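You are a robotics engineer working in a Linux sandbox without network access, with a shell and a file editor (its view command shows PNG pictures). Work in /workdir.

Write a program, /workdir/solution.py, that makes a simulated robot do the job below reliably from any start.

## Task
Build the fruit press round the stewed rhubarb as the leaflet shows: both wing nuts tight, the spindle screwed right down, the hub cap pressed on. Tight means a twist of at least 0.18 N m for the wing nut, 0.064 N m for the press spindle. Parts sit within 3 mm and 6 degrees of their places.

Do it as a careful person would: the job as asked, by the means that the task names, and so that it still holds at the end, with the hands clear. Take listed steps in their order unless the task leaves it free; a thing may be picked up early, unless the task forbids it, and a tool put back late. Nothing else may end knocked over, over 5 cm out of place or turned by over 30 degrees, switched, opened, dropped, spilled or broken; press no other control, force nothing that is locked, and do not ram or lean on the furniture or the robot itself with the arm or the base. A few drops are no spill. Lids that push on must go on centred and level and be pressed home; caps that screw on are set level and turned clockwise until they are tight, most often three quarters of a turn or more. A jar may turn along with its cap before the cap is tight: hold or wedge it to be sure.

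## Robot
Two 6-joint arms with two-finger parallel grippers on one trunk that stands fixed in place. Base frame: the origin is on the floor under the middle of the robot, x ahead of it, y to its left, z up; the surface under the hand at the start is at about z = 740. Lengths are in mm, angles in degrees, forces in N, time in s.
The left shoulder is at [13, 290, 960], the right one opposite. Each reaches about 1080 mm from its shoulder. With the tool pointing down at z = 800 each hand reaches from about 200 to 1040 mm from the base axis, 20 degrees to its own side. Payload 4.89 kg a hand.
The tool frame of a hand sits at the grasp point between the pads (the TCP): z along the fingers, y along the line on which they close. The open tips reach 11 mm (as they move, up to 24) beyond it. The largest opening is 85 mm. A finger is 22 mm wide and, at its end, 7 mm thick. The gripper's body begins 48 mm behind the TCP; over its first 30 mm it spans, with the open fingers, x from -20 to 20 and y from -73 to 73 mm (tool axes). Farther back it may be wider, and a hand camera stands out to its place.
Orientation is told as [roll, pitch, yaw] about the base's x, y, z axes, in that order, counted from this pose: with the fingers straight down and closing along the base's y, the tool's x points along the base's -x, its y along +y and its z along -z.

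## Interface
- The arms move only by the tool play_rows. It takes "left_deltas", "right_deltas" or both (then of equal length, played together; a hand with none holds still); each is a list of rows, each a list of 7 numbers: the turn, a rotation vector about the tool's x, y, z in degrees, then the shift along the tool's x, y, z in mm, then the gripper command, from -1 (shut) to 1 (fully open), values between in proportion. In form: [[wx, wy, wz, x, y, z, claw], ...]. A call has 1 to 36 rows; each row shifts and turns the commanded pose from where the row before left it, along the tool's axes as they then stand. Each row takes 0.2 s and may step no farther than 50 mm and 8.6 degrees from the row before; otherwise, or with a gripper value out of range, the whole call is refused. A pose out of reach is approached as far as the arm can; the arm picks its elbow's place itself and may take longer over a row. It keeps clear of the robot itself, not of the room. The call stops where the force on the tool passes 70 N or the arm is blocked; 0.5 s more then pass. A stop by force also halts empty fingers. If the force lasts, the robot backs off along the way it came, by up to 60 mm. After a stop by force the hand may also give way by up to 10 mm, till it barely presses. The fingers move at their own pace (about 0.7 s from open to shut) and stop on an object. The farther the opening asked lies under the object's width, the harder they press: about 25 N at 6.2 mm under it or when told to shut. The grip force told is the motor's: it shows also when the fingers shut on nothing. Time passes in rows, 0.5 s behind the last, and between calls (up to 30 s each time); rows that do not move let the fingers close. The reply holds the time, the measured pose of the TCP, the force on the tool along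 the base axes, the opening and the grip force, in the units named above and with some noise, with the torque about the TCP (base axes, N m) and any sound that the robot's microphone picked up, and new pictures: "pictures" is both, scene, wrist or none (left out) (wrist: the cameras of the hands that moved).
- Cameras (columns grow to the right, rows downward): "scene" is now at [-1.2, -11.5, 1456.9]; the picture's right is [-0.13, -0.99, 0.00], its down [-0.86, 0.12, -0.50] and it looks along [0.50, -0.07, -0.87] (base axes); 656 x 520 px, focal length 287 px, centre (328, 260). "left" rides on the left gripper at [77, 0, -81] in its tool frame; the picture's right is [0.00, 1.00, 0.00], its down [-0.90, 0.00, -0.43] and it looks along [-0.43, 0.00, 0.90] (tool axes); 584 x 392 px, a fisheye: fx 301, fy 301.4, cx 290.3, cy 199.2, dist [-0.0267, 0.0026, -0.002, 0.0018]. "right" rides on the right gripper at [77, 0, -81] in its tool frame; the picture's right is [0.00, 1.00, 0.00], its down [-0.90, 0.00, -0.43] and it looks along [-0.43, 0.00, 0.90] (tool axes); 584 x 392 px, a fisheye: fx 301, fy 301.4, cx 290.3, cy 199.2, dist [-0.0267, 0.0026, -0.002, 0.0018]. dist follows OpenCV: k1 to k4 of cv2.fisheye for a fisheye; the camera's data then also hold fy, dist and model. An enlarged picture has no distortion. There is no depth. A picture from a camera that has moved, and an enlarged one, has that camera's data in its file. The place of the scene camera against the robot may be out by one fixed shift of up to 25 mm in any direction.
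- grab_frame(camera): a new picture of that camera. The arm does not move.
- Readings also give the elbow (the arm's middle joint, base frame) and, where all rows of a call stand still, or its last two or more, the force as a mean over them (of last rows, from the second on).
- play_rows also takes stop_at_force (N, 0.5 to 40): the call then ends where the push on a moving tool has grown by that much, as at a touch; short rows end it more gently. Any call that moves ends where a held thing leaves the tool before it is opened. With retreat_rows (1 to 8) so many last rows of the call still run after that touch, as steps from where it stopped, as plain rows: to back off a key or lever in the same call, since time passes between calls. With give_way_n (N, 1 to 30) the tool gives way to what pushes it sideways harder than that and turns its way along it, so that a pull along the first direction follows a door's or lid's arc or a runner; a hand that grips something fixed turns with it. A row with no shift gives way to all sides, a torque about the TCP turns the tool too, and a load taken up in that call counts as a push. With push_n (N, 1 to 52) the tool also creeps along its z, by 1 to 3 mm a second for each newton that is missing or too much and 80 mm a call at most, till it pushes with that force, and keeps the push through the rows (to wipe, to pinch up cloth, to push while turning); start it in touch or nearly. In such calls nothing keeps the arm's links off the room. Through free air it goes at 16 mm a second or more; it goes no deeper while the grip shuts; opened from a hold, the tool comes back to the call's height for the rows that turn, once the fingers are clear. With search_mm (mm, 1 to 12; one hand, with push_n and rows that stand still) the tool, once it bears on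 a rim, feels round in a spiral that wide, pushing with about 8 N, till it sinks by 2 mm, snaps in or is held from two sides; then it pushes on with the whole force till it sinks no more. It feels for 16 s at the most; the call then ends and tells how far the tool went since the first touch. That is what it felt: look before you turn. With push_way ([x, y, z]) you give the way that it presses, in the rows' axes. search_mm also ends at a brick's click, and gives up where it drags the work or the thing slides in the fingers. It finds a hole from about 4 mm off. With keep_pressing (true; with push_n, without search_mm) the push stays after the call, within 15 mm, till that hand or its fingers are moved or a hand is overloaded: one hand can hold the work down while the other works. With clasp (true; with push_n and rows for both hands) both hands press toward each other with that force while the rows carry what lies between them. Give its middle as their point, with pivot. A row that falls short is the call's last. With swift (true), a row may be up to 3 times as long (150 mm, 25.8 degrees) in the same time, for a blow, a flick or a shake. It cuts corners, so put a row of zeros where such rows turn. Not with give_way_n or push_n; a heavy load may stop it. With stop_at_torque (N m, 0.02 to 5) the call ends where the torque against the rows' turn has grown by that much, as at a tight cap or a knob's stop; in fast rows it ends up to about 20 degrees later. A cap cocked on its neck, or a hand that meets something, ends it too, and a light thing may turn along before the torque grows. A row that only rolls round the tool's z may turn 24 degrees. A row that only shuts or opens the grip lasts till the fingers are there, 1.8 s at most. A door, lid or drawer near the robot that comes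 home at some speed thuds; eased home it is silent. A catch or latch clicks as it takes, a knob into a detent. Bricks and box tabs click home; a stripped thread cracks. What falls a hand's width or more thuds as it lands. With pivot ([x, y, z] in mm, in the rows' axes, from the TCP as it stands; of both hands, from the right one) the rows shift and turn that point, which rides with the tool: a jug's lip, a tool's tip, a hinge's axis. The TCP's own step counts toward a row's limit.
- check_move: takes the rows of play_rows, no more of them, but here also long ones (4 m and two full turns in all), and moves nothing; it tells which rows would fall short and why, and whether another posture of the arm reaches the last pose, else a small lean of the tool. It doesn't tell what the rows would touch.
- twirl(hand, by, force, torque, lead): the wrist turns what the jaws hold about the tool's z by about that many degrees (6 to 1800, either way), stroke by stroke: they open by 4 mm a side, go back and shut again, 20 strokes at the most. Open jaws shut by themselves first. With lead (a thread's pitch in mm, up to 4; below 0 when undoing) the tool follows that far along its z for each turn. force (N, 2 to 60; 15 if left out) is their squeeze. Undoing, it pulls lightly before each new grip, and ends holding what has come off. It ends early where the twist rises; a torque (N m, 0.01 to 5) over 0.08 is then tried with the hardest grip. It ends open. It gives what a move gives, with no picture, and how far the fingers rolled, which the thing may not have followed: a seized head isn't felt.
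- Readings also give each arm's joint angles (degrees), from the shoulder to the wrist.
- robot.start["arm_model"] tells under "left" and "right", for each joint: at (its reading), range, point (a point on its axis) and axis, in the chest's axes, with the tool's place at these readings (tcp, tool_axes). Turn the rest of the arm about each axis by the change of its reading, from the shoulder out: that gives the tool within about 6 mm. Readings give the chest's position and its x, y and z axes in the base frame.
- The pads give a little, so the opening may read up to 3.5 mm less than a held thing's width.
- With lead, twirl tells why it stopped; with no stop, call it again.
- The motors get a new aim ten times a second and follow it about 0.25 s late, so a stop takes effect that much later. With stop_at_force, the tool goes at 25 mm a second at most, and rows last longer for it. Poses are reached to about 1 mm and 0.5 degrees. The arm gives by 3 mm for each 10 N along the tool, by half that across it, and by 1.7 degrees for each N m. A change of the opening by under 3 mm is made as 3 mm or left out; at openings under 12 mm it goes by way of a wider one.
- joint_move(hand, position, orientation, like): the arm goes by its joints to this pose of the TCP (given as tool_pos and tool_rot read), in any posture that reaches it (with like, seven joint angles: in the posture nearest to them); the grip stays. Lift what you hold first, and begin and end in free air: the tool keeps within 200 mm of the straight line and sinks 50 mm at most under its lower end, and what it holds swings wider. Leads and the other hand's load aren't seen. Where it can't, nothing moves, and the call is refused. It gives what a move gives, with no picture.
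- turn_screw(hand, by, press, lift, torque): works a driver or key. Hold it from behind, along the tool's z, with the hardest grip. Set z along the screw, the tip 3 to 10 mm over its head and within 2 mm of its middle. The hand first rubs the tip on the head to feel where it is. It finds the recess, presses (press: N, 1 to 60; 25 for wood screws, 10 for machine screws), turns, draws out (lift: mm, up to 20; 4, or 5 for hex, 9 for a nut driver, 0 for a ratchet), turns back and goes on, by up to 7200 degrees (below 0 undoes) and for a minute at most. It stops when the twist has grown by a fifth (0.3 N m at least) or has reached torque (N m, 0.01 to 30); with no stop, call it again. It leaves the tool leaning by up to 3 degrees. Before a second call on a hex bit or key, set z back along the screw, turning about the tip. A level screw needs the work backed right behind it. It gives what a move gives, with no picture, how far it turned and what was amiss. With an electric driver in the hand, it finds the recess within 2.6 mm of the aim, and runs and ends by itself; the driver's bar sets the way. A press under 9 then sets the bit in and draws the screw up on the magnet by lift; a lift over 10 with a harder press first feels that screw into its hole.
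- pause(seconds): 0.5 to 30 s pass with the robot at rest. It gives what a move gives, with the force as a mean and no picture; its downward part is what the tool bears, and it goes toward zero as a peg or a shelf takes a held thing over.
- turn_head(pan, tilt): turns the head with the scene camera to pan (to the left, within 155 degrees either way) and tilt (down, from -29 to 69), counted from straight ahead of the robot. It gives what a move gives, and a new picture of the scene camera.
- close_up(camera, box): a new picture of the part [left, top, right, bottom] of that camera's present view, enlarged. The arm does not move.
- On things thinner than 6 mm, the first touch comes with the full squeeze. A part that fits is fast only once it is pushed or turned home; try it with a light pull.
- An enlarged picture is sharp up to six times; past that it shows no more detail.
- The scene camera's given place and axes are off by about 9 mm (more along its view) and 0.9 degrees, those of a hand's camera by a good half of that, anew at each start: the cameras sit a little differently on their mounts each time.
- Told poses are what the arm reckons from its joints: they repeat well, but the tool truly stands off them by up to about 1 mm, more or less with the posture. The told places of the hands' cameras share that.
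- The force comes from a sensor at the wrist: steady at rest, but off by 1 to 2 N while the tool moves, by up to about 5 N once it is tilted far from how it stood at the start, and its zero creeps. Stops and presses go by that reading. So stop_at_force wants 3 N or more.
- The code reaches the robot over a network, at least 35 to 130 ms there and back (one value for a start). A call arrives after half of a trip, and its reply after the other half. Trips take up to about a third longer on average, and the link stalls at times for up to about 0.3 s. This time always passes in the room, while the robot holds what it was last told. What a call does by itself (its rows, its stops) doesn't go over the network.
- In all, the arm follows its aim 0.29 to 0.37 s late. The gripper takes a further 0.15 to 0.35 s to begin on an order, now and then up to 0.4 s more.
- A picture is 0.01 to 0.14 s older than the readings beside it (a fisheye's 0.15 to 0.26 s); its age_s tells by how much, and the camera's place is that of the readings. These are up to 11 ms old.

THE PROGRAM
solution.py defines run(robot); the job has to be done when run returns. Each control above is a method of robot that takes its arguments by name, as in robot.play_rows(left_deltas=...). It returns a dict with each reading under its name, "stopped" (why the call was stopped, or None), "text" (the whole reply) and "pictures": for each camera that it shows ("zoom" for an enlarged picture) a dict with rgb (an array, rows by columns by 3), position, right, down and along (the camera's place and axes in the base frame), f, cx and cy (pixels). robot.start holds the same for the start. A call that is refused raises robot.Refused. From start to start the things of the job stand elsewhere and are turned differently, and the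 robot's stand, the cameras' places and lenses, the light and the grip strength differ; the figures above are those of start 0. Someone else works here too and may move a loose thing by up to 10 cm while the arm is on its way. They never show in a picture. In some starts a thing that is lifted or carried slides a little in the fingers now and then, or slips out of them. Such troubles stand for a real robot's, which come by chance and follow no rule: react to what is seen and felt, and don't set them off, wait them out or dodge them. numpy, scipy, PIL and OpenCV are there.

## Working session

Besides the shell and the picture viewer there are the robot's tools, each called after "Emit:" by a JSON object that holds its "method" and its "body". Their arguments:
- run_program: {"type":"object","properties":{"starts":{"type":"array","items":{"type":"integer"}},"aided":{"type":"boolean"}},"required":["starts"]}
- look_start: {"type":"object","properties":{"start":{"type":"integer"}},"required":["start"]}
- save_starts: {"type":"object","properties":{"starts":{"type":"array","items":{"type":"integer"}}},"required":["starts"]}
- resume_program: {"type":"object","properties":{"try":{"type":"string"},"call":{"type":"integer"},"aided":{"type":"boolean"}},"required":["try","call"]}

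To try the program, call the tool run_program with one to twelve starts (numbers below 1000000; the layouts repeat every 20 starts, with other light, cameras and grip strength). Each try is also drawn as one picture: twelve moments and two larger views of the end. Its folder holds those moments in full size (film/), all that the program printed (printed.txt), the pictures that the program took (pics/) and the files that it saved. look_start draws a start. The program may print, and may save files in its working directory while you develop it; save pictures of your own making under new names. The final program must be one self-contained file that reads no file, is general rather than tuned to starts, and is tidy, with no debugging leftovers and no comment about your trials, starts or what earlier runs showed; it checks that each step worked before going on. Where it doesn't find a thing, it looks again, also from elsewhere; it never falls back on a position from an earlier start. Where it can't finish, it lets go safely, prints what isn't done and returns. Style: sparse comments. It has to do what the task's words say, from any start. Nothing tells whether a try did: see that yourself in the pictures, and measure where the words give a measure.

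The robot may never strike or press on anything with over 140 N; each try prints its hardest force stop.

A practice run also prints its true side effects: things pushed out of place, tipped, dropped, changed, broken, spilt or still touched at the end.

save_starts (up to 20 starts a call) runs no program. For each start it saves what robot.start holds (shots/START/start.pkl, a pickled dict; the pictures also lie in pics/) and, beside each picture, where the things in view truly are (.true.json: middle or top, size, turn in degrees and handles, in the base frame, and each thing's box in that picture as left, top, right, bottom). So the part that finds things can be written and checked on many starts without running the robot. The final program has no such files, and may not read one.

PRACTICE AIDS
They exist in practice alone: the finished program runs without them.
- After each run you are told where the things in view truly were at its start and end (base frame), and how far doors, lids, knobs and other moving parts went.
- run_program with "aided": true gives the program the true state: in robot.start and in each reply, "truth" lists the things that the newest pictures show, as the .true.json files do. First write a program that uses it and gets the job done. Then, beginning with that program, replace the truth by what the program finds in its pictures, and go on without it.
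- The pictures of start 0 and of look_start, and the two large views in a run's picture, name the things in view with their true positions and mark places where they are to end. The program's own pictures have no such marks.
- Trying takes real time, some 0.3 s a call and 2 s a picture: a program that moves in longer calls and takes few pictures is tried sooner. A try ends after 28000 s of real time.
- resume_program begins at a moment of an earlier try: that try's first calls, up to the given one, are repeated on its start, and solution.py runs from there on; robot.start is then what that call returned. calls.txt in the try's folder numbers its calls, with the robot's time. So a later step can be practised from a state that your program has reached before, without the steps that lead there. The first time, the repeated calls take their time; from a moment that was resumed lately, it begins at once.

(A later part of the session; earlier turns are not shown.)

```bash
cd /workdir && cat src/50_arm.py src/55_plan.py
```

```text
# ---------------------------------------------------------------- moving

OPEN_WIDE, SHUT = 85, 0
TRANSIT_GAP = 22


def rows_along(path, opening, step=48.0, turn=8.3):
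    """Rows that lead from the first of the poses through the others."""
    rows = []
    for A, B in zip(path, path[1:]):
        D = inv(A) @ B
        spin, shift = rotvec(D[:3, :3]), D[:3, 3]
        n = int(np.ceil(max(1, np.linalg.norm(shift) / step, np.linalg.norm(spin) / turn)))
        rows += [[*spin / n, *shift @ from_rotvec(spin * i / n) / n, claw(opening)] for i in range(n)]
    return rows


def claw(opening):
    return np.clip(opening / 42.5 - 1, -1, 1)


def by_joints(hand, A, B, step, turn):
    """Poses from A to B on the way that turns all joints evenly."""
    a, b = solve_arm(hand, np.array([A, B]))[0]
    n = 4
    for _ in range(2):
        path = [tool_pose(hand, a + (b - a) * i / n) for i in range(n + 1)]
        longest = np.max([apart(*leg) for leg in zip(path, path[1:])], 0)
        n = int(np.ceil(n * max(longest[0] / step, longest[1] / turn, 1e-3)))
    return [tool_pose(hand, a + (b - a) * i / n) for i in range(1, n + 1)]


def viewpoint(p, distance, yaw, tilt):
    """The tool's pose from which its camera looks at p, that many degrees from straight down."""
    R = rot('z', yaw) @ rot('y', angle_between(GAZE, UP) - tilt) @ DOWN
    return pose(p - R @ (distance * GAZE + LENS), R)


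class Arm:
    def __init__(self, robot, hand, bench):
        self.robot, self.hand, self.bench = robot, hand, bench
        self.snapped = False
        self.read(robot.start)
        self.aim, self.opening = self.tool, OPEN_WIDE
        self.mount = np.eye(4)
        self.camera = View(robot.start['pictures'][hand], self.tool, self.mount)
        self.base = None
        self.held = self.hold = self.width = None

    def read(self, reply):
        turn = Rotation.from_euler('xyz', reply[f'{self.hand}_tool_rot'], degrees=True)
        self.tool = pose(reply[f'{self.hand}_tool_pos'], turn.as_matrix() @ DOWN)
        self.gap = reply[f'{self.hand}_finger_gap']
        self.force = np.array(reply[f'{self.hand}_ft_force'])
        self.twist = -np.array(reply[f'{self.hand}_torque']) @ self.tool[:3, 2]
        self.snapped |= 'snap' in reply.get('text', '')

    def play(self, rows, **options):
        """Plays the rows and tells whether a stop that was asked for ended them."""
        for i in range(0, len(rows), 36):
            deltas = np.array(rows[i:i + 36], float).tolist()
            reply = self.robot.play_rows(**{f'{self.hand}_deltas': deltas}, **options)
            self.read(reply)
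            if reply['stopped']:
                if options and 'limit' not in reply['stopped']:
                    return True
                self.aim = self.tool
                raise Trouble(reply['stopped'])
        return False

    def still(self, count):
        return [[0] * 6 + [claw(self.opening)]] * count

    def drive(self, rows, goal):
        """Plays rows that should end at the goal, and makes up for what they miss."""
        for _ in range(3):
            self.play(rows + self.still(2))
            distance, angle = apart(self.tool, goal)
            if distance < 2.5 and angle < 1.3:
                self.aim = goal
                return
            self.aim = self.tool
            if distance > 35 or angle > 10 or np.linalg.norm(self.force) > 15:
                break
            rows = rows_along([self.aim, goal], self.opening, 10)
        raise Trouble('the arm fell short')

    def glide(self, goal, step=14.0):
        self.drive(rows_along([self.aim, goal], self.opening, step), goal)

    def trim(self, goal):
        """A short move in free air that also takes out what the last one missed."""
        self.aim = self.tool
        self.glide(goal)

    def touch(self, T, force, step=4.0):
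        """Goes straight toward T until it bears on something; tells how far short it ended."""
        way = unit(T[:3, 3] - self.aim[:3, 3])
        stopped = self.play(rows_along([self.aim, T], self.opening, step), stop_at_force=force)
        short = (T[:3, 3] - self.tool[:3, 3]) @ way
        self.aim = shifted(T, -short * way) if stopped else T
        return short

    def grip(self, opening):
        self.opening = opening
        self.play(self.still(1))

    def steady_twist(self, count):
        """The mean of that many readings of the clockwise torque that the tool exerts at rest."""
        total = 0
        for _ in range(count):
            self.read(self.robot.pause(seconds=0.5))
            total += self.twist
        return total / count

    def look(self, p, size):
        """An enlarged picture of a field that wide round the point p."""
        camera = self.camera
        camera.tool = self.tool
        middle, half = camera.project(p), size * camera.scale(p) / 2
        frame = np.r_[np.maximum(middle - half, 0), np.minimum(middle + half, camera.size)]
        if np.any(frame[2:] - frame[:2] < 20):
            raise Trouble('the camera is turned away')
        picture = self.robot.close_up(camera=self.hand, box=frame.tolist())['pictures']['zoom']
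        return View(picture, self.tool, self.mount, [(fingers(round(self.gap)), self.tool)])

    def gaps(self, T, opening, things):
        """The gap between the arm and the things at each of the tool's poses."""
        return clearance(*arm_spheres(self.hand, T, opening), things)

    def travel(self, T):
        """How far the joints are from each of the tool's poses."""
        q = solve_arm(self.hand, np.concatenate([self.aim[None], T]))[0]
        return np.abs(q[1:] - q[0]) @ (1, 1, 1, 0.7, 0.7, 0.4)

    def least_gap(self, path, opening):
        T = np.array(path)
        if not within_reach(self.hand, T, 3).all():
            return -np.inf
        things = self.bench.obstacles(self.held) + self.bench.floor
        gap = self.gaps(T, opening, things).min()
        return min(gap, clearance(spread(T @ self.hold, self.held.shape.cloud), 0, things).min()) if self.held else gap

    def exits(self, T, opening):
        """Poses above or behind T that a straight move reaches without coming nearer to anything."""
        start = self.least_gap([T], opening)
        found = [(T, 0.0, start)]
        for way in [UP] if T[2, 2] < -0.98 else [UP, -T[:3, 2]]:
            for length in range(20, 341, 20):
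                far = shifted(T, length * way)
                gap = self.least_gap([shifted(far, -10 * way), far], opening)
                if gap <= min(start - 1.5, 8):
                    break
                if gap > TRANSIT_GAP:
                    found.append((far, length, gap))
        return found

    def routes(self, goal, opening):
        """Clear ways to the goal, the shortest first, as the poses where the sweep begins and ends."""
        pairs = itertools.product(self.exits(self.aim, self.gap), self.exits(goal, opening))
        pairs = sorted(pairs, key=lambda p: p[0][1] + p[1][1] + 1.5 * apart(p[0][0], p[1][0])[0])
        for (A, _, first), (B, _, last) in pairs:
            distance, angle = apart(A, B)
            needed = min(first - 1.5, last - 1.5, TRANSIT_GAP) if distance + 3 * angle < 90 else TRANSIT_GAP
            if min(first, last) > needed > 0 and all(
                    self.least_gap(by_joints(self.hand, A, B, *steps), width) > needed
                    for steps in ((70, 25), (14, 6)) for width in {self.gap, opening}):
                yield A, B

    def allows(self, path):
        rows = rows_along([self.aim, *path], self.opening, 1e4, 1e4)
        reply = self.robot.check_move(**{f'{self.hand}_deltas': np.array(rows, float).tolist()})
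        return 'short' not in reply['text']

    def move(self, goal, opening=None, onward=(), pace=1.0):
        """Goes to the goal round what is known, provided that the onward poses can be reached from there."""
        for A, B in itertools.islice(self.routes(goal, opening or self.gap), 3):
            if self.allows([A, *by_joints(self.hand, A, B, 120, 30), goal, *onward]):
                rows = rows_along([self.aim, A, A], self.opening, 48 * pace)
                sweep = by_joints(self.hand, A, B, 44 * pace, 7.5 * pace)
                waits = max(0, 3 - len(sweep)) if opening not in (None, self.opening) else 0
                self.opening = opening or self.opening
                self.drive(rows + rows_along([A, *sweep], self.opening, 48 * pace) + self.still(waits), B)
                if B is not goal:
                    near = goal + (B - goal) * min(1, 45 / apart(B, goal)[0])
                    rows = rows_along([B, near], self.opening, 48 * pace)
                    self.drive(rows + rows_along([near, goal], self.opening, 15), goal)
                return True
        return False

    def visit(self, p, distance, tilts, yaw=None, seen=None):
        """Brings the camera to look at p at one of the tilts, from a side where the thing seen is not hidden."""
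        choices = list(itertools.product((0, 40, 90), range(-180, 180, 15), range(len(tilts))))
        T = np.array([viewpoint(p, distance + more, side, tilts[k]) for more, side, k in choices])
        cost = self.travel(T) + [2.5 * more + 80 * k + 3 * abs(0 if yaw is None else wrap(side - yaw))
                                 for more, side, k in choices]
        usable = np.flatnonzero(within_reach(self.hand, T))
        usable = usable[self.gaps(T[usable], OPEN_WIDE, self.bench.obstacles() + self.bench.floor) > TRANSIT_GAP + 2]
        usable = usable[np.argsort(cost[usable])][:40]
        if seen:
            points = apply(seen.T, seen.shape.corners[::3] + 0.5 * UP)
            for i in usable:
                hidden = [other.shape.hides(apply(inv(other.T), points), apply(inv(other.T) @ T[i], LENS))
                          for other in self.bench.others(seen)]
                cost[i] += 500 * np.any(hidden, 0).mean()
        if not any(self.move(T[i], OPEN_WIDE) for i in usable[np.argsort(cost[usable])][:8]):
            raise Trouble('there is no place to look from')

    def park(self):
        s = SIDE[self.hand]
        home = pose((380, 700 * s, 1100), rot('z', 45 * s) @ DOWN)
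        if apart(self.aim, home)[0] > 10 and not self.move(home):
            raise Trouble(f'the {self.hand} arm has no way out')


# ---------------------------------------------------------------- the leaflet's steps, and grips for them

SPARE = 7.5
FIRST_TURN = 295


class Thread:
    """seat: the part's height when right down; torque: what it is tightened to."""

    def __init__(self, pitch, seat, torque, pinch, sweep, stroke):
        self.pitch, self.seat, self.torque = pitch, seat, torque
        self.pinch, self.sweep, self.stroke = pinch, sweep, stroke


class Step:
    """Where a part is let go, in the base's frame. entry: the height over that at which it meets its guide."""

    def __init__(self, kind, place, entry, push=12.0, thread=None):
        self.kind, self.place, self.entry, self.push, self.thread = kind, place, entry, push, thread

    def miss(self, T, base):
        """How far a part at T stands aside from its place, above it, and turned from it."""
        kind, local = self.kind, inv(base @ self.place) @ T
        off = apply(local, kind.shape.middle) - kind.shape.middle
        turn = abs(wrap(yaw_of(local), kind.period)) if kind.period and not self.thread else 0
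        return np.hypot(off[0], off[1]), off[2], np.hypot(tilt_of(local), turn)


NUT_THREAD = Thread(1.25, 173, 0.27, Pinch((0, 0, 8), Y, 16.5, [4]), 52, 180)
SPINDLE_THREAD = Thread(3.9, 139, 0.11, SPINDLE.pinches[0], 42, 300)
ENDS = (-1, 1)
STEPS = [
    Step(PAN, flat(0, 0, PLATE_TOP), 10),
    Step(BASKET, flat(0, 0, PAN_FLOOR), 22),
    *[Step(BOARD, flat(0, 0, RHUBARB, yaw), 32) for yaw in (0, 180)],
    *[Step(BLOCK, flat(end * BLOCK_OFFSET, 0, 104, 90), 2, 6) for end in ENDS],
    Step(PAD, flat(0, 0, 124), 2, 6),
    *[Step(COLLAR, flat(end * POST, 0, SHOULDER), STUD_TOP - SHOULDER) for end in ENDS],
    Step(BEAM, flat(0, 0, 150), STUD_TOP - 150, 15),
    *[Step(WASHER, flat(end * POST, 0, 170), STUD_TOP - 170) for end in ENDS],
    *[Step(NUT, flat(end * POST, 0, 180.5), 2, 6, NUT_THREAD) for end in ENDS],
    Step(SPINDLE, flat(0, 0, 155.5), 15, 6, SPINDLE_THREAD),
    Step(WHEEL, flat(0, 0, 205), 30),
    Step(CAP, flat(0, 0, 227), 8, 15),
]


class Grasp:
    def __init__(self, pinch, facing=0, lean=0, depth=None, aside=0):
        self.pinch, self.facing, self.lean, self.aside = pinch, facing, lean, aside
        self.depth = pinch.depths[0] if depth is None else depth
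        self.cost = pinch.cost + lean ** 2 / 12 + 15 * (pinch.depths[0] - self.depth) + aside ** 2

    def at(self, T):
        """The tool's pose on a part at T. On a part that lies, the pads close level."""
        pinch = self.pinch
        across, down, depth = T[:3, :3] @ pinch.ways[self.facing], -T[:3, 2], self.depth
        if lies(T):
            across, down, depth = unit(across * [1, 1, 0]), -UP, depth + abs(across[2]) * pinch.span / 2
        R = np.c_[np.cross(across, down), across, down] @ rot('y', self.lean)
        return pose(apply(T, pinch.middle), R) @ pose((self.aside, 0, depth - reach_of_tips(pinch.width)))


class Place:
    """Poses in which a part may be let go, and what speaks against each."""

    def __init__(self, poses, entry, push, step=None, cost=0):
        self.poses, self.entry, self.push, self.step, self.cost = np.array(poses), entry, push, step, cost


def working_cost(arm, T, width, rise, things):
    """What speaks against gripping or letting go at each of the tool's poses; inf where it can't be done."""
    stages = [(T, width), (T, width + SPARE), (backed(T, 18), width + SPARE), (backed(T, 40), width + SPARE),
              (shifted(T, rise / 2 * UP), width), (shifted(T, rise * UP), width)]
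    fine = np.all([within_reach(arm.hand, stage) for stage, _ in stages[1:]], 0)
    gaps = np.full(len(T), 50.0)
    for stage, opening in stages:
        gaps[fine] = np.minimum(gaps[fine], arm.gaps(stage[fine], opening, things))
        fine[fine] = (gaps[fine] > 1.5) & (arm.gaps(stage[fine], opening, arm.bench.floor) > -0.6)
    tilt = np.degrees(np.arccos(np.clip(-T[:, 2, 2], -1, 1)))
    return np.where(fine, 5 * (10 - gaps).clip(0) + tilt ** 2 / 24 + 0.15 * arm.travel(T), np.inf)


def grasps(arm, thing):
    """The best grasp that the arm has room for at each pinch, facing and lean: (cost, grasp)."""
    bench, found = arm.bench, {}
    things = bench.obstacles(thing) + [bench.mat] * int(thing.bottom < bench.level - 4)
    for pinch in thing.kind.pinches:
        slope = np.abs(pinch.ways @ (thing.T[2, :3] if lies(thing.T) else UP))
        facings = np.flatnonzero(slope < min(slope.min() + 0.01, 0.8))
        options = [Grasp(pinch, *x) for x in itertools.product(facings, pinch.leans, pinch.depths, pinch.asides)]
        T = np.array([grasp.at(thing.T) for grasp in options]).reshape(-1, 4, 4)
        cost = working_cost(arm, T, pinch.width, 30, things) + [grasp.cost for grasp in options]
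        for back in 0, 15:
            fine = np.isfinite(cost)
            cost[fine] += np.where(arm.gaps(backed(T[fine], back), pinch.width + SPARE, [thing]) > 0.5, 0, np.inf)
        for failed in bench.misgrips:
            alike = np.abs(np.sum(T[:, :3, 1:3] * failed[:3, 1:3], 1)).min(1) > 0.985
            cost += 150 * (alike & (np.linalg.norm(T[:, :3, 3] - failed[:3, 3], axis=1) < 3))
        for i in np.argsort(cost)[:np.isfinite(cost).sum()]:
            found.setdefault((pinch, options[i].facing, options[i].lean), (cost[i], options[i]))
    return found.values()


def own_places(arm, thing, step, hold):
    T = arm.base @ step.place
    if not step.thread:
        return [Place(step.kind.likenesses(T), step.entry, step.push, step)]
    if hold[2, 2] > -0.99:
        return []
    poses = np.array([T @ spun(a) for a in range(0, 360, 10)])
    fine = np.all([within_reach(arm.hand, poses @ spun(-a) @ inv(hold)) for a in np.linspace(0, FIRST_TURN, 21)], 0)
    return [Place(poses[fine], step.entry, step.push, step)] if fine.any() else []


def upright_places(arm, thing, step, hold):
    """Ways to stand a part up. One that rights itself may go down aslant, one on its head goes on its side."""
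    if thing.kind is SPINDLE:
        return [Place(SPINDLE.likenesses(flat(*stand.T[:2, 3], stand.bottom)), 34, 5)
                for stand in arm.bench.all_of(STAND)]
    down = inv(hold)[:3, 2]
    slants = (13, 26) if len(thing.kind.rests) > 1 and abs(down[2]) < 0.7 else ()
    slants += (90, 100) if len(thing.kind.rests) > 2 and down[2] > 0.35 else ()
    return (free_place(arm.bench, thing, R) for R in [UPRIGHT] + [rot(np.cross(down, -UP), a) for a in slants])


def plain_places(arm, thing, step, hold):
    return [free_place(arm.bench, thing, thing.T[:3, :3])]


def free_place(bench, thing, R):
    laid = np.array([thing.kind.resting(rot('z', a) @ R, np.zeros(2), 0) for a in range(0, 360, 30)])
    poses = np.reshape([shifted(laid, spot) for spot in bench.free_spots(thing)], (-1, 4, 4))
    return Place(poses, 2, 4, cost=np.arange(len(poses)) // len(laid) * 20)


RANKS = (own_places, upright_places, plain_places)


def best_place(arm, thing, step, hold, width, ranks):
    """The first place of those ranks that the arm can serve, and the tool's best pose for it."""
    for place in (place for rank in ranks for place in rank(arm, thing, step, hold) if len(place.poses)):
        T = place.poses @ inv(hold)
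        cost = working_cost(arm, shifted(T, thing.kind.drop * UP), width, place.entry + 15, arm.bench.obstacles(thing))
        if np.isfinite(cost.min()):
            return place, T[np.argmin(cost + place.cost)]
    return None, None


def plans(arms, thing, step, ranks):
    """Grasps that lead on, as (arm, grasp): first those that serve a higher rank, and the first arm's."""
    options = [(cost + 150 * i, arm, grasp, inv(grasp.at(thing.T)) @ thing.T)
               for i, arm in enumerate(arms) for cost, grasp in grasps(arm, thing)]

    def with_slant(option):
        along = option[3][2, 2]
        return option[0] + np.degrees(np.arccos(min(1, abs(along) if thing.kind.reversible else -along))) ** 2 / 24

    for rank in ranks:
        allowance = dict.fromkeys(arms, 60)
        for _, arm, grasp, hold in sorted(options, key=with_slant if rank is own_places else lambda option: option[0]):
            if allowance[arm] > 0 and (rank is plain_places or not grasp.pinch.rough):
                allowance[arm] -= 1
                if best_place(arm, thing, step, hold, grasp.pinch.width, [rank])[0]:
                    allowance[arm] -= 15
                    yield arm, grasp
```

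```bash
cd /workdir && cat src/60_job.py
```

```text
# ---------------------------------------------------------------- the job

ATTEMPTS = 12
SURE = 0.45
LOOSE_SLACK = np.array([3, 3, 3, 4, 4, 4.0])


class Job:
    def __init__(self, robot):
        self.robot, self.bench = robot, Bench()
        self.arms = {hand: Arm(robot, hand, self.bench) for hand in SIDE}
        self.arm = self.arms['left']
        self.surveys = 0
        self.done = 0

    def build(self):
        self.get_bearings()
        self.survey()
        self.assemble()

    def assemble(self):
        while self.done < len(STEPS):
            self.fit_part(STEPS[self.done])
            self.done += 1

    def use(self, hand):
        """That arm, with the other one out of the way."""
        if self.arm.hand != hand:
            self.arm.park()
            self.arm = self.arms[hand]
        return self.arm

    def arm_for(self, p):
        along = apply(inv(self.bench.base.T), p)[0]
        return self.use('left' if along < -130 else 'right' if along > 60 else self.arm.hand)

    # ------------------------------------------------------------ finding things

    def get_bearings(self):
        for arm in self.arms.values():
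            arm.park()
        self.furnish(*self.overview())
        for hand in SIDE:
            self.calibrate_camera(self.use(hand))

    def furnish(self, base, mat, leaflet):
        bench = self.bench
        bench.base, bench.mat = Thing(BASE, base), Thing(MAT, mat)
        bench.base.fitted = True
        bench.things.append(bench.base)
        bench.floor.append(bench.mat)
        behind = [slab((-520, -100), (200, 420), (-9, 60), mat), slab((-1500, 1500), (420, 600), (-9, 1000), mat)]
        bench.room += [Thing(EASEL, leaflet), *behind]
        bench.unseen = [slab((-600, 600), (-220, 260), (-9, 100), mat)]

    def overview(self):
        """The poses of base, mat and leaflet, as the scene camera tells them."""
        for pan, tilt in (None, None), (0, 58), (-20, 52), (20, 52), (0, 42):
            reply = self.robot.turn_head(pan=pan, tilt=tilt) if tilt else self.robot.grab_frame(camera='scene')
            view = View(reply['pictures']['scene'], np.eye(4), np.eye(4))
            share, base = find_base(view)
            if share > 0.45:
                share, mat = find_mat(view, base)
                if share > 0.45:
                    level = (TABLE_HEIGHT + MAT_THICKNESS - base[2, 3]) * UP
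                    leaflet = shifted(find_leaflet(view, mat)[1], level)
                    return shifted(base, level), flat(*mat[:2, 3], (base[:3, 3] + level)[2], yaw_of(mat)), leaflet
        raise Trouble('the base of the press is not in sight')

    def calibrate_camera(self, arm):
        """Learns from looks at the base how the hand's camera sits, and where the base is for this arm."""
        bench, s, views = self.bench, -SIDE[arm.hand], []
        T = bench.base.T
        sights = [((0, 0, 40), 270, 0, 0, 360), ((0, 0, 60), 270, -60, 10, 330), ((0, 0, 60), 270, 75, 20, 330),
                  ((-POST, 0, 150), 190, 30, 35, 150), ((POST, 0, 150), 190, -30, 35, 150)]
        for point, distance, yaw, tilt, size in sights:
            p = apply(T, point)
            arm.visit(p, distance, (tilt, tilt - 15), s * yaw)
            views.append(arm.look(p, size))
            if len(views) == 1:
                T = search(views, BASE.shape, [T @ spun(a) for a in range(-4, 5, 2)], grid(42, 3), 3)[0][1]
                T = fit(views, BASE.shape, T, np.array([20, 20, 2, 0.1, 0.1, 5]), (6, 4, 3, 2))[1]
        sight = [BASE.shape, T, views]
        calibrate(arm.mount, [sight], (8, 8, 6, 6, 4, 4, 3, 2.5, 1.6, 1), 20)
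        sight[1][2, 3] = self.feel_plate(sight[1]) - PLATE_TOP
        calibrate(arm.mount, [sight], (2.5, 1.6, 1, 0.7, 0.6), 0.001)
        if support(views, BASE.shape, sight[1]) < 0.4:
            raise Trouble('the base of the press is not made out')
        arm.base = sight[1]
        change = arm.base @ inv(bench.base.T)
        for thing in [bench.base, bench.mat] + bench.room[1:] + bench.unseen:
            thing.T = change @ thing.T

    def feel_plate(self, base):
        """The height of the base's plate, by touch."""
        arm, opening = self.arm, 30
        middle = apply(base, (0, 0, PLATE_TOP))
        for yaw in 0, 15, -15, 30, -30:
            T = backed(pose(middle, rot('z', yaw + 90) @ DOWN), reach_of_tips(opening))
            if arm.move(backed(T, 45), opening, [T]):
                arm.trim(backed(T, 15))
                if abs(arm.touch(backed(T, -8), 3.5, 2.5) - 8) < 6:
                    tips = [(x, y, reach_of_tips(opening)) for x in (-11, 11) for y in (-22, 22)]
                    height = apply(arm.tool, tips)[:, 2].min()
                    arm.glide(backed(arm.aim, 40))
                    return height
        return middle[2]

    def survey(self):
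        """Looks over the whole table and finds all loose things anew, each time from other places."""
        bench, views = self.bench, []
        aside, tilt = [((0, 0), 0), ((90, -50), -15), ((-70, 50), 15), ((160, 0), 0)][self.surveys % 4]
        self.surveys += 1
        stations = [('right', 60), ('right', 350), ('left', -270)]
        for hand, x in sorted(stations, key=lambda station: station[0] != self.arm.hand):
            for y in (-24, 146) if x != 350 else (146, -24):
                arm, p = self.use(hand), apply(bench.mat.T, (x + np.sign(x) * aside[0], y + aside[1], 0))
                arm.visit(p, 320, (tilt, tilt - 15, tilt + 15), 0)
                views.append(arm.look(p, 420))
        bench.take_stock(views)

    def close_looks(self, thing):
        arm, p, reach = self.arm_for(thing.middle), thing.middle, thing.shape.reach
        views = []
        for tilts in (0, -12), (35, -38):
            arm.visit(p, 165 + reach, tilts, seen=thing)
            views.append(arm.look(p, 2 * reach + 45))
        return among(views, self.bench.others(thing))

    def inspect(self, thing):
        """Fits the thing's pose to two close looks, and tells how well they bear it out."""
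        views, kind, p = self.close_looks(thing), thing.kind, thing.middle
        found = [fit(views, kind.shape, thing.T, LOOSE_SLACK)]
        if found[0][0] < 0.6 or len(kind.rests) > 1:
            starts = settle(views, kind, thing.T, 12, 9)
            span = 25 + kind.shape.reach
            starts += self.bench.detect(views, kind, p[:2] - span, p[:2] + span, former=thing)[:4]
            found += [(share - 0.05, T) for share, T in (fit(views, kind.shape, T, LOOSE_SLACK) for _, T in starts)]
        share, T = best_of(found)
        thing.T = kind.flipped(T) if kind.reversible and T[2, 2] < -0.5 else T
        for other in self.bench.neighbours(thing, 22):
            part, T = fit(among(views, self.bench.others(other)), other.shape, other.T, np.array([2, 2, 1, 1, 1, 2.0]))
            other.T = T if part > 0.55 else other.T
        return share

    def locate(self, kind, thing):
        """That thing, or else another loose one of its kind, seen from near."""
        bench = self.bench
        for _ in range(5):
            if thing not in bench.things:
                loose = [other for other in bench.all_of(kind) if not other.fitted]
                thing = min(loose, key=lambda other: np.linalg.norm(other.middle - bench.base.middle), default=None)
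            if thing:
                if self.inspect(thing) > SURE:
                    return thing
                bench.mistakes.append((kind, thing.T[:3, 3]))
            self.survey()
        raise Trouble(f'the {kind.name} is not in sight')

    # ------------------------------------------------------------ one step of the leaflet

    def fit_part(self, step):
        thing, problem = None, None
        for _ in range(ATTEMPTS):
            try:
                thing = self.locate(step.kind, thing)
                if not self.in_place(thing, step):
                    self.bring(thing, step)
                elif self.finish(thing, step):
                    thing.fitted = True
                    return
            except Trouble as trouble:
                problem = trouble
                self.recover()
        raise Trouble(problem or f'the {step.kind.name} does not sit right')

    def bring(self, thing, step):
        """Takes the part one move nearer to its place, or else clears away a neighbour that hinders it."""
        for other in self.bench.lying_on(thing) + [thing] + self.bench.neighbours(thing, 60):
            ranks = RANKS if other is thing else RANKS[1:]
            if other is thing or (other.kind.pinches and self.inspect(other) > SURE):
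                if self.pick(other, step, ranks):
                    return self.put(step, ranks)
        raise Trouble(f'there is no way to grip the {thing.kind.name}')

    def in_place(self, thing, step):
        aside, above, turn = step.miss(thing.T, self.arm.base)
        lowest = step.thread.seat - step.place[2, 3] if step.thread else 0
        highest = step.entry if step.kind is CAP else 0
        return aside < 2.2 and lowest - 3 < above < highest + 3 and turn < 4.5

    def finish(self, thing, step):
        if step.thread:
            return self.screw_down(thing, step)
        return self.press_home(thing, step) if step.kind is CAP else True

    def recover(self):
        arm = self.arm
        if arm.held and self.still_holds():
            try:
                self.lift()
                self.put(None, RANKS[1:])
            except Trouble:
                if arm.held and self.still_holds():
                    raise
        if arm.opening == SHUT:
            arm.grip(min(OPEN_WIDE, max(arm.gap, arm.width) + SPARE))

    def pick(self, thing, step, ranks):
        """Grips and lifts the part; tells whether there was a way to."""
        thing.T = self.bench.seated(thing)
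        for arm, grasp in plans(sorted(self.arms.values(), key=lambda arm: arm is not self.arm), thing, step, ranks):
            T, width = grasp.at(thing.T), grasp.pinch.width
            top = apply(inv(T) @ thing.T, thing.shape.corners)[:, 2].min()
            standoff = np.clip(reach_of_tips(width) - top + 8, 20, 45)
            if self.use(arm.hand).move(backed(T, standoff), width + SPARE, [T, shifted(T, 30 * UP)]):
                break
        else:
            return False
        self.last_look(thing)
        T = grasp.at(thing.T)
        arm.trim(backed(T, standoff - 3))
        if not (self.reach_round(T, width) and self.close_on(thing, width)):
            self.bench.misgrips.append(T)
            arm.glide(backed(arm.aim, 25))
            raise Trouble(f'the fingers missed the {thing.kind.name}')
        hold = inv(arm.tool) @ thing.T
        arm.held, arm.hold = thing, shifted(hold, (0, -apply(hold, grasp.pinch.middle)[1], 0))
        self.lift()
        self.check_hold()
        if apply(arm.hold, grasp.pinch.middle)[2] - apply(hold, grasp.pinch.middle)[2] > 6:
            self.set_down()
            raise Trouble(f'the {thing.kind.name} slid in the fingers')
        return True

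    def reach_round(self, T, width):
        """Lowers the open fingers to T. Near the ground they feel for it, and leave room for their swing."""
        arm = self.arm
        arm.aim = arm.tool
        if arm.gaps(T[None], width, self.bench.floor)[0] > 1.4:
            return arm.touch(T, 3.5) < 2.5
        if arm.touch(backed(T, -4), 3.5) > 6.5:
            return False
        arm.glide(shifted(arm.aim, (reach_of_tips(width) - reach_of_tips(arm.gap) + 0.4) * UP))
        return True

    def close_on(self, thing, width):
        arm = self.arm
        arm.width = width
        for opening in (width + 3, width - 2.5) if thing.kind is NUT else ():
            arm.grip(opening)
        arm.grip(SHUT)
        if max(width - 4.5, 2) < arm.gap < width + 3.5:
            return True
        arm.grip(min(OPEN_WIDE, max(arm.gap, width) + SPARE))
        return False

    def last_look(self, thing):
        """Checks, with the fingers just over it, that the thing still lies as it did."""
        views = among([self.arm.look(thing.middle, 2 * thing.shape.reach + 45)], self.bench.others(thing))
        share, T = fit(views, thing.shape, thing.T, np.array([1.5, 1.5, 0.3, 0.5, 0.5, 2]), (2, 1.3, 1, 0.7))
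        if share < 0.35 or apart(T, thing.T)[0] > 3:
            raise Trouble(f'the {thing.kind.name} has moved')
        thing.T = T

    def lift(self):
        """Raises the held part straight up till it is clear of its neighbours."""
        arm = self.arm
        heights = np.arange(25, 200, 10)
        T = shifted(np.tile(arm.aim, (len(heights), 1, 1)), heights[:, None] * UP)
        gaps = clearance(spread(T @ arm.hold, arm.held.shape.cloud), 0, self.bench.others(arm.held))
        arm.glide(T[np.argmax(gaps > 12)], 10)

    def still_holds(self):
        arm = self.arm
        if arm.gap < 2:
            arm.held.T, arm.held = arm.tool @ arm.hold, None
        return arm.held is not None

    def check_hold(self):
        """Sees how the part lies in the fingers now."""
        arm = self.arm
        thing, T = arm.held, arm.tool @ arm.hold
        if not self.still_holds():
            raise Trouble(f'the {thing.kind.name} slipped out')
        views = among([arm.look(apply(T, thing.shape.middle), 2 * thing.shape.reach + 45)], self.bench.others(thing))
        axes, pads = arm.tool[:3, :3], apply(arm.tool, (0, 0, reach_of_tips(arm.gap) - 5))
        found = [fit(views, thing.shape, T, np.array([0.8, 0.5, 0.8, 1.5, 3, 1.5]), (1.6, 1.0, 0.7), axes)]
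        swung = [turned(T, a, pads, axes[:, 1]) for a in range(-40, 41, 4)]
        for _, T in search(views, thing.shape, swung, np.arange(-6, 20.0)[:, None] * -UP, 0.7)[:2]:
            share, T = fit(views, thing.shape, T, np.array([1.5, 0.5, 1.5, 1.5, 4, 1.5]), (1.6, 1.0, 0.7), axes)
            found.append((share - 0.1, T))
        arm.hold = inv(arm.tool) @ best_of(found)[1]

    def put(self, step, ranks=RANKS):
        """Takes the held part to the best place that this grip allows, and lets it go there."""
        arm = self.arm
        thing = arm.held
        for _ in range(5):
            place, T = best_place(arm, thing, step, arm.hold, arm.width, ranks)
            if place is None:
                raise Trouble(f'there is no room to set the {thing.kind.name} down')
            over = shifted(T, (place.entry + 16) * UP)
            if np.all(np.array(apart(arm.aim, over)) < (5, 4)):
                break
            if not arm.move(over, onward=[T], pace=0.5 if thing.kind is BASKET else 1.0):
                raise Trouble(f'there is no way to the place of the {thing.kind.name}')
            self.check_hold()
        else:
            raise Trouble(f'the {thing.kind.name} keeps shifting in the fingers')
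        self.lower(place, T)
        if place.step and step.thread:
            self.start_thread(step)
        self.let_go()

    def let_go(self):
        arm = self.arm
        arm.held.T, arm.held = arm.tool @ arm.hold, None
        arm.grip(arm.width + SPARE)
        arm.glide(backed(arm.aim, 35))

    def set_down(self):
        """Lowers what is held onto whatever lies under it."""
        arm = self.arm
        arm.aim = arm.tool
        arm.touch(shifted(arm.aim, (TABLE_HEIGHT - arm.aim[2, 3]) * UP), 4)
        self.let_go()

    def lower(self, place, T):
        arm = self.arm
        for height in (9, 3):
            arm.trim(shifted(T, (place.entry + height) * UP))
        for search_width in (4, 0):
            end = shifted(arm.aim, (T[2, 3] - 6 - arm.aim[2, 3]) * UP)
            short = arm.touch(end, place.push) - 6
            if not self.still_holds():
                raise Trouble('the part slipped out')
            if short < arm.held.kind.drop + 1:
                return
            if search_width and place.entry > 5:
                way = (-UP @ arm.tool[:3, :3]).tolist()
                arm.play(arm.still(2), push_n=10, search_mm=search_width, push_way=way)
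                arm.aim = arm.tool
        raise Trouble(f'the {arm.held.kind.name} does not go down')

    # ------------------------------------------------------------ threads and the cap

    def start_thread(self, step):
        """Turns the held part onto its thread, and tries with a light pull that it has caught."""
        arm = self.arm
        axis = apply(arm.aim @ arm.hold, (0, 0, 0))
        path = [turned(arm.aim, -a, axis) for a in np.linspace(0, FIRST_TURN, 37)]
        cocked = arm.play(rows_along(path, SHUT), push_n=5, stop_at_torque=0.15)
        top = arm.tool
        path = [top, shifted(top, 4.5 * UP), shifted(top, 1.2 * UP)]
        arm.play(rows_along(path[:2], SHUT, 2.5) + arm.still(2))
        arm.aim = arm.tool
        if cocked or arm.force[2] > -5:
            raise Trouble(f'the {step.kind.name} did not catch its thread')
        arm.play(rows_along(path[1:], SHUT) + arm.still(2))
        arm.aim = arm.tool

    def take_for_turning(self, thing, step):
        """Grips a part on its thread, with the wrist wound back."""
        arm, thread = self.arm, step.thread
        centre = arm.base @ step.place
        upright = flat(*centre[:2, 3], thing.T[2, 3], yaw_of(thing.T))
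        T = np.array([Grasp(thread.pinch).at(way) for way in thing.kind.likenesses(upright, 10)])
        fine = np.all([within_reach(arm.hand, T @ spun(a)) for a in np.linspace(0, thread.stroke, 21)], 0)
        if not fine.any():
            fine = np.all([within_reach(arm.hand, T @ spun(a)) for a in (0, 45, 90)], 0)
        T = T[fine][0]
        if apart(arm.aim, T)[0] > 8 or tilt_of(arm.aim) < 178:
            if not arm.move(backed(T, 40), thread.sweep, [T]):
                raise Trouble(f'there is no way to the {thing.kind.name}')
            arm.trim(backed(T, 25))
            if arm.touch(T, 4) > 2:
                raise Trouble(f'the fingers did not get round the {thing.kind.name}')
        else:
            q = solve_arm(arm.hand, np.array([arm.aim, T]))[0][:, 5]
            self.roll(SIDE[arm.hand] * (q[0] - q[1]), 24)
            arm.trim(T)
        zero = (arm.twist + 2 * arm.steady_twist(2)) / 3
        arm.width = thread.pinch.width
        arm.grip(SHUT)
        if abs(arm.gap - arm.width) > 4:
            raise Trouble(f'the fingers missed the {thing.kind.name}')
        return zero

    def roll(self, degrees, step, **options):
        """Rolls the tool clockwise; tells how far it went, and whether a stop ended it."""
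        arm = self.arm
        start, before = arm.aim, solve_arm(arm.hand, arm.tool[None])[0][0, 5]
        n = int(np.ceil(abs(degrees) / step))
        stopped = arm.play([[0, 0, degrees / n, 0, 0, 0, claw(arm.opening)]] * n, **options)
        went = SIDE[arm.hand] * (before - solve_arm(arm.hand, arm.tool[None])[0][0, 5])
        arm.aim = start @ spun(went if stopped else degrees)
        if 'push_n' in options:
            arm.aim[2, 3] = arm.tool[2, 3]
        return went, stopped

    def turn(self, thing, thread, degrees, step, **options):
        went, stopped = self.roll(degrees, step, **options)
        thing.T = shifted(thing.T @ spun(-went), -thread.pitch * went / 360 * UP)
        return stopped

    def turn_left(self):
        """How far the wrist can still roll clockwise."""
        arm = self.arm
        return JOINT_RANGE[5, 1] + SIDE[arm.hand] * solve_arm(arm.hand, arm.aim[None])[0][0, 5]

    def screw_down(self, thing, step):
        arm, thread = self.arm, step.thread
        seat = arm.base[2, 3] + thread.seat
        for _ in range(24):
            zero = self.take_for_turning(thing, step)
            degrees = min(thread.stroke, self.turn_left())
            free = np.clip((thing.T[2, 3] - seat - 1.5) / thread.pitch * 360, 0, degrees)
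            felt = False
            for span, pace in (free, 24), (degrees - free, 6):
                if span > 3 and not felt:
                    felt = self.turn(thing, thread, span, pace, push_n=2, stop_at_torque=0.4 * thread.torque + 0.02)
            tight = felt and self.tighten(thing, thread, zero)
            arm.grip(thread.sweep)
            if tight:
                arm.glide(backed(arm.aim, 40))
                return self.inspect(thing) > SURE and abs(thing.T[2, 3] - seat) < 3
        return False

    def tighten(self, thing, thread, zero):
        arm = self.arm
        for _ in range(40):
            if all(arm.steady_twist(count) - zero > thread.torque for count in (1, 2)):
                return True
            if self.turn_left() < 5:
                break
            self.turn(thing, thread, 3, 3)
        return False

    def press_home(self, cap, step):
        arm = self.arm
        top = apply(cap.T, (0, 0, CAP.shape.corners[:, 2].max()))
        T = np.array([backed(pose(top, rot('z', a) @ DOWN), reach_of_tips(0)) for a in range(0, 360, 20)])
        T = T[np.argmin(np.where(within_reach(arm.hand, T), arm.travel(T), np.inf))]
        if not arm.move(backed(T, 25), 1, [T]):
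            raise Trouble('there is no way to the hub cap')
        arm.grip(SHUT)
        arm.trim(backed(T, 6))
        arm.touch(backed(T, -4), 5)
        arm.play(arm.still(14), push_n=52)
        arm.aim = arm.tool
        arm.glide(backed(arm.aim, 50))
        return self.inspect(cap) > SURE and step.miss(cap.T, arm.base)[1] < (2.5 if arm.snapped else 1)

    def leave(self):
        """Lets go of what is held, as gently as may be, and clears the hands."""
        arm = self.arm
        if arm.held:
            self.set_down()
        arm.park()


def run(robot):
    job = Job(robot)
    for stage in job.build, job.leave:
        try:
            stage()
        except (Trouble, robot.Refused) as trouble:
            print('Stopped:', trouble)
    if job.done < len(STEPS):
        print('Not fitted:', ', '.join(step.kind.name for step in STEPS[job.done:]))
```

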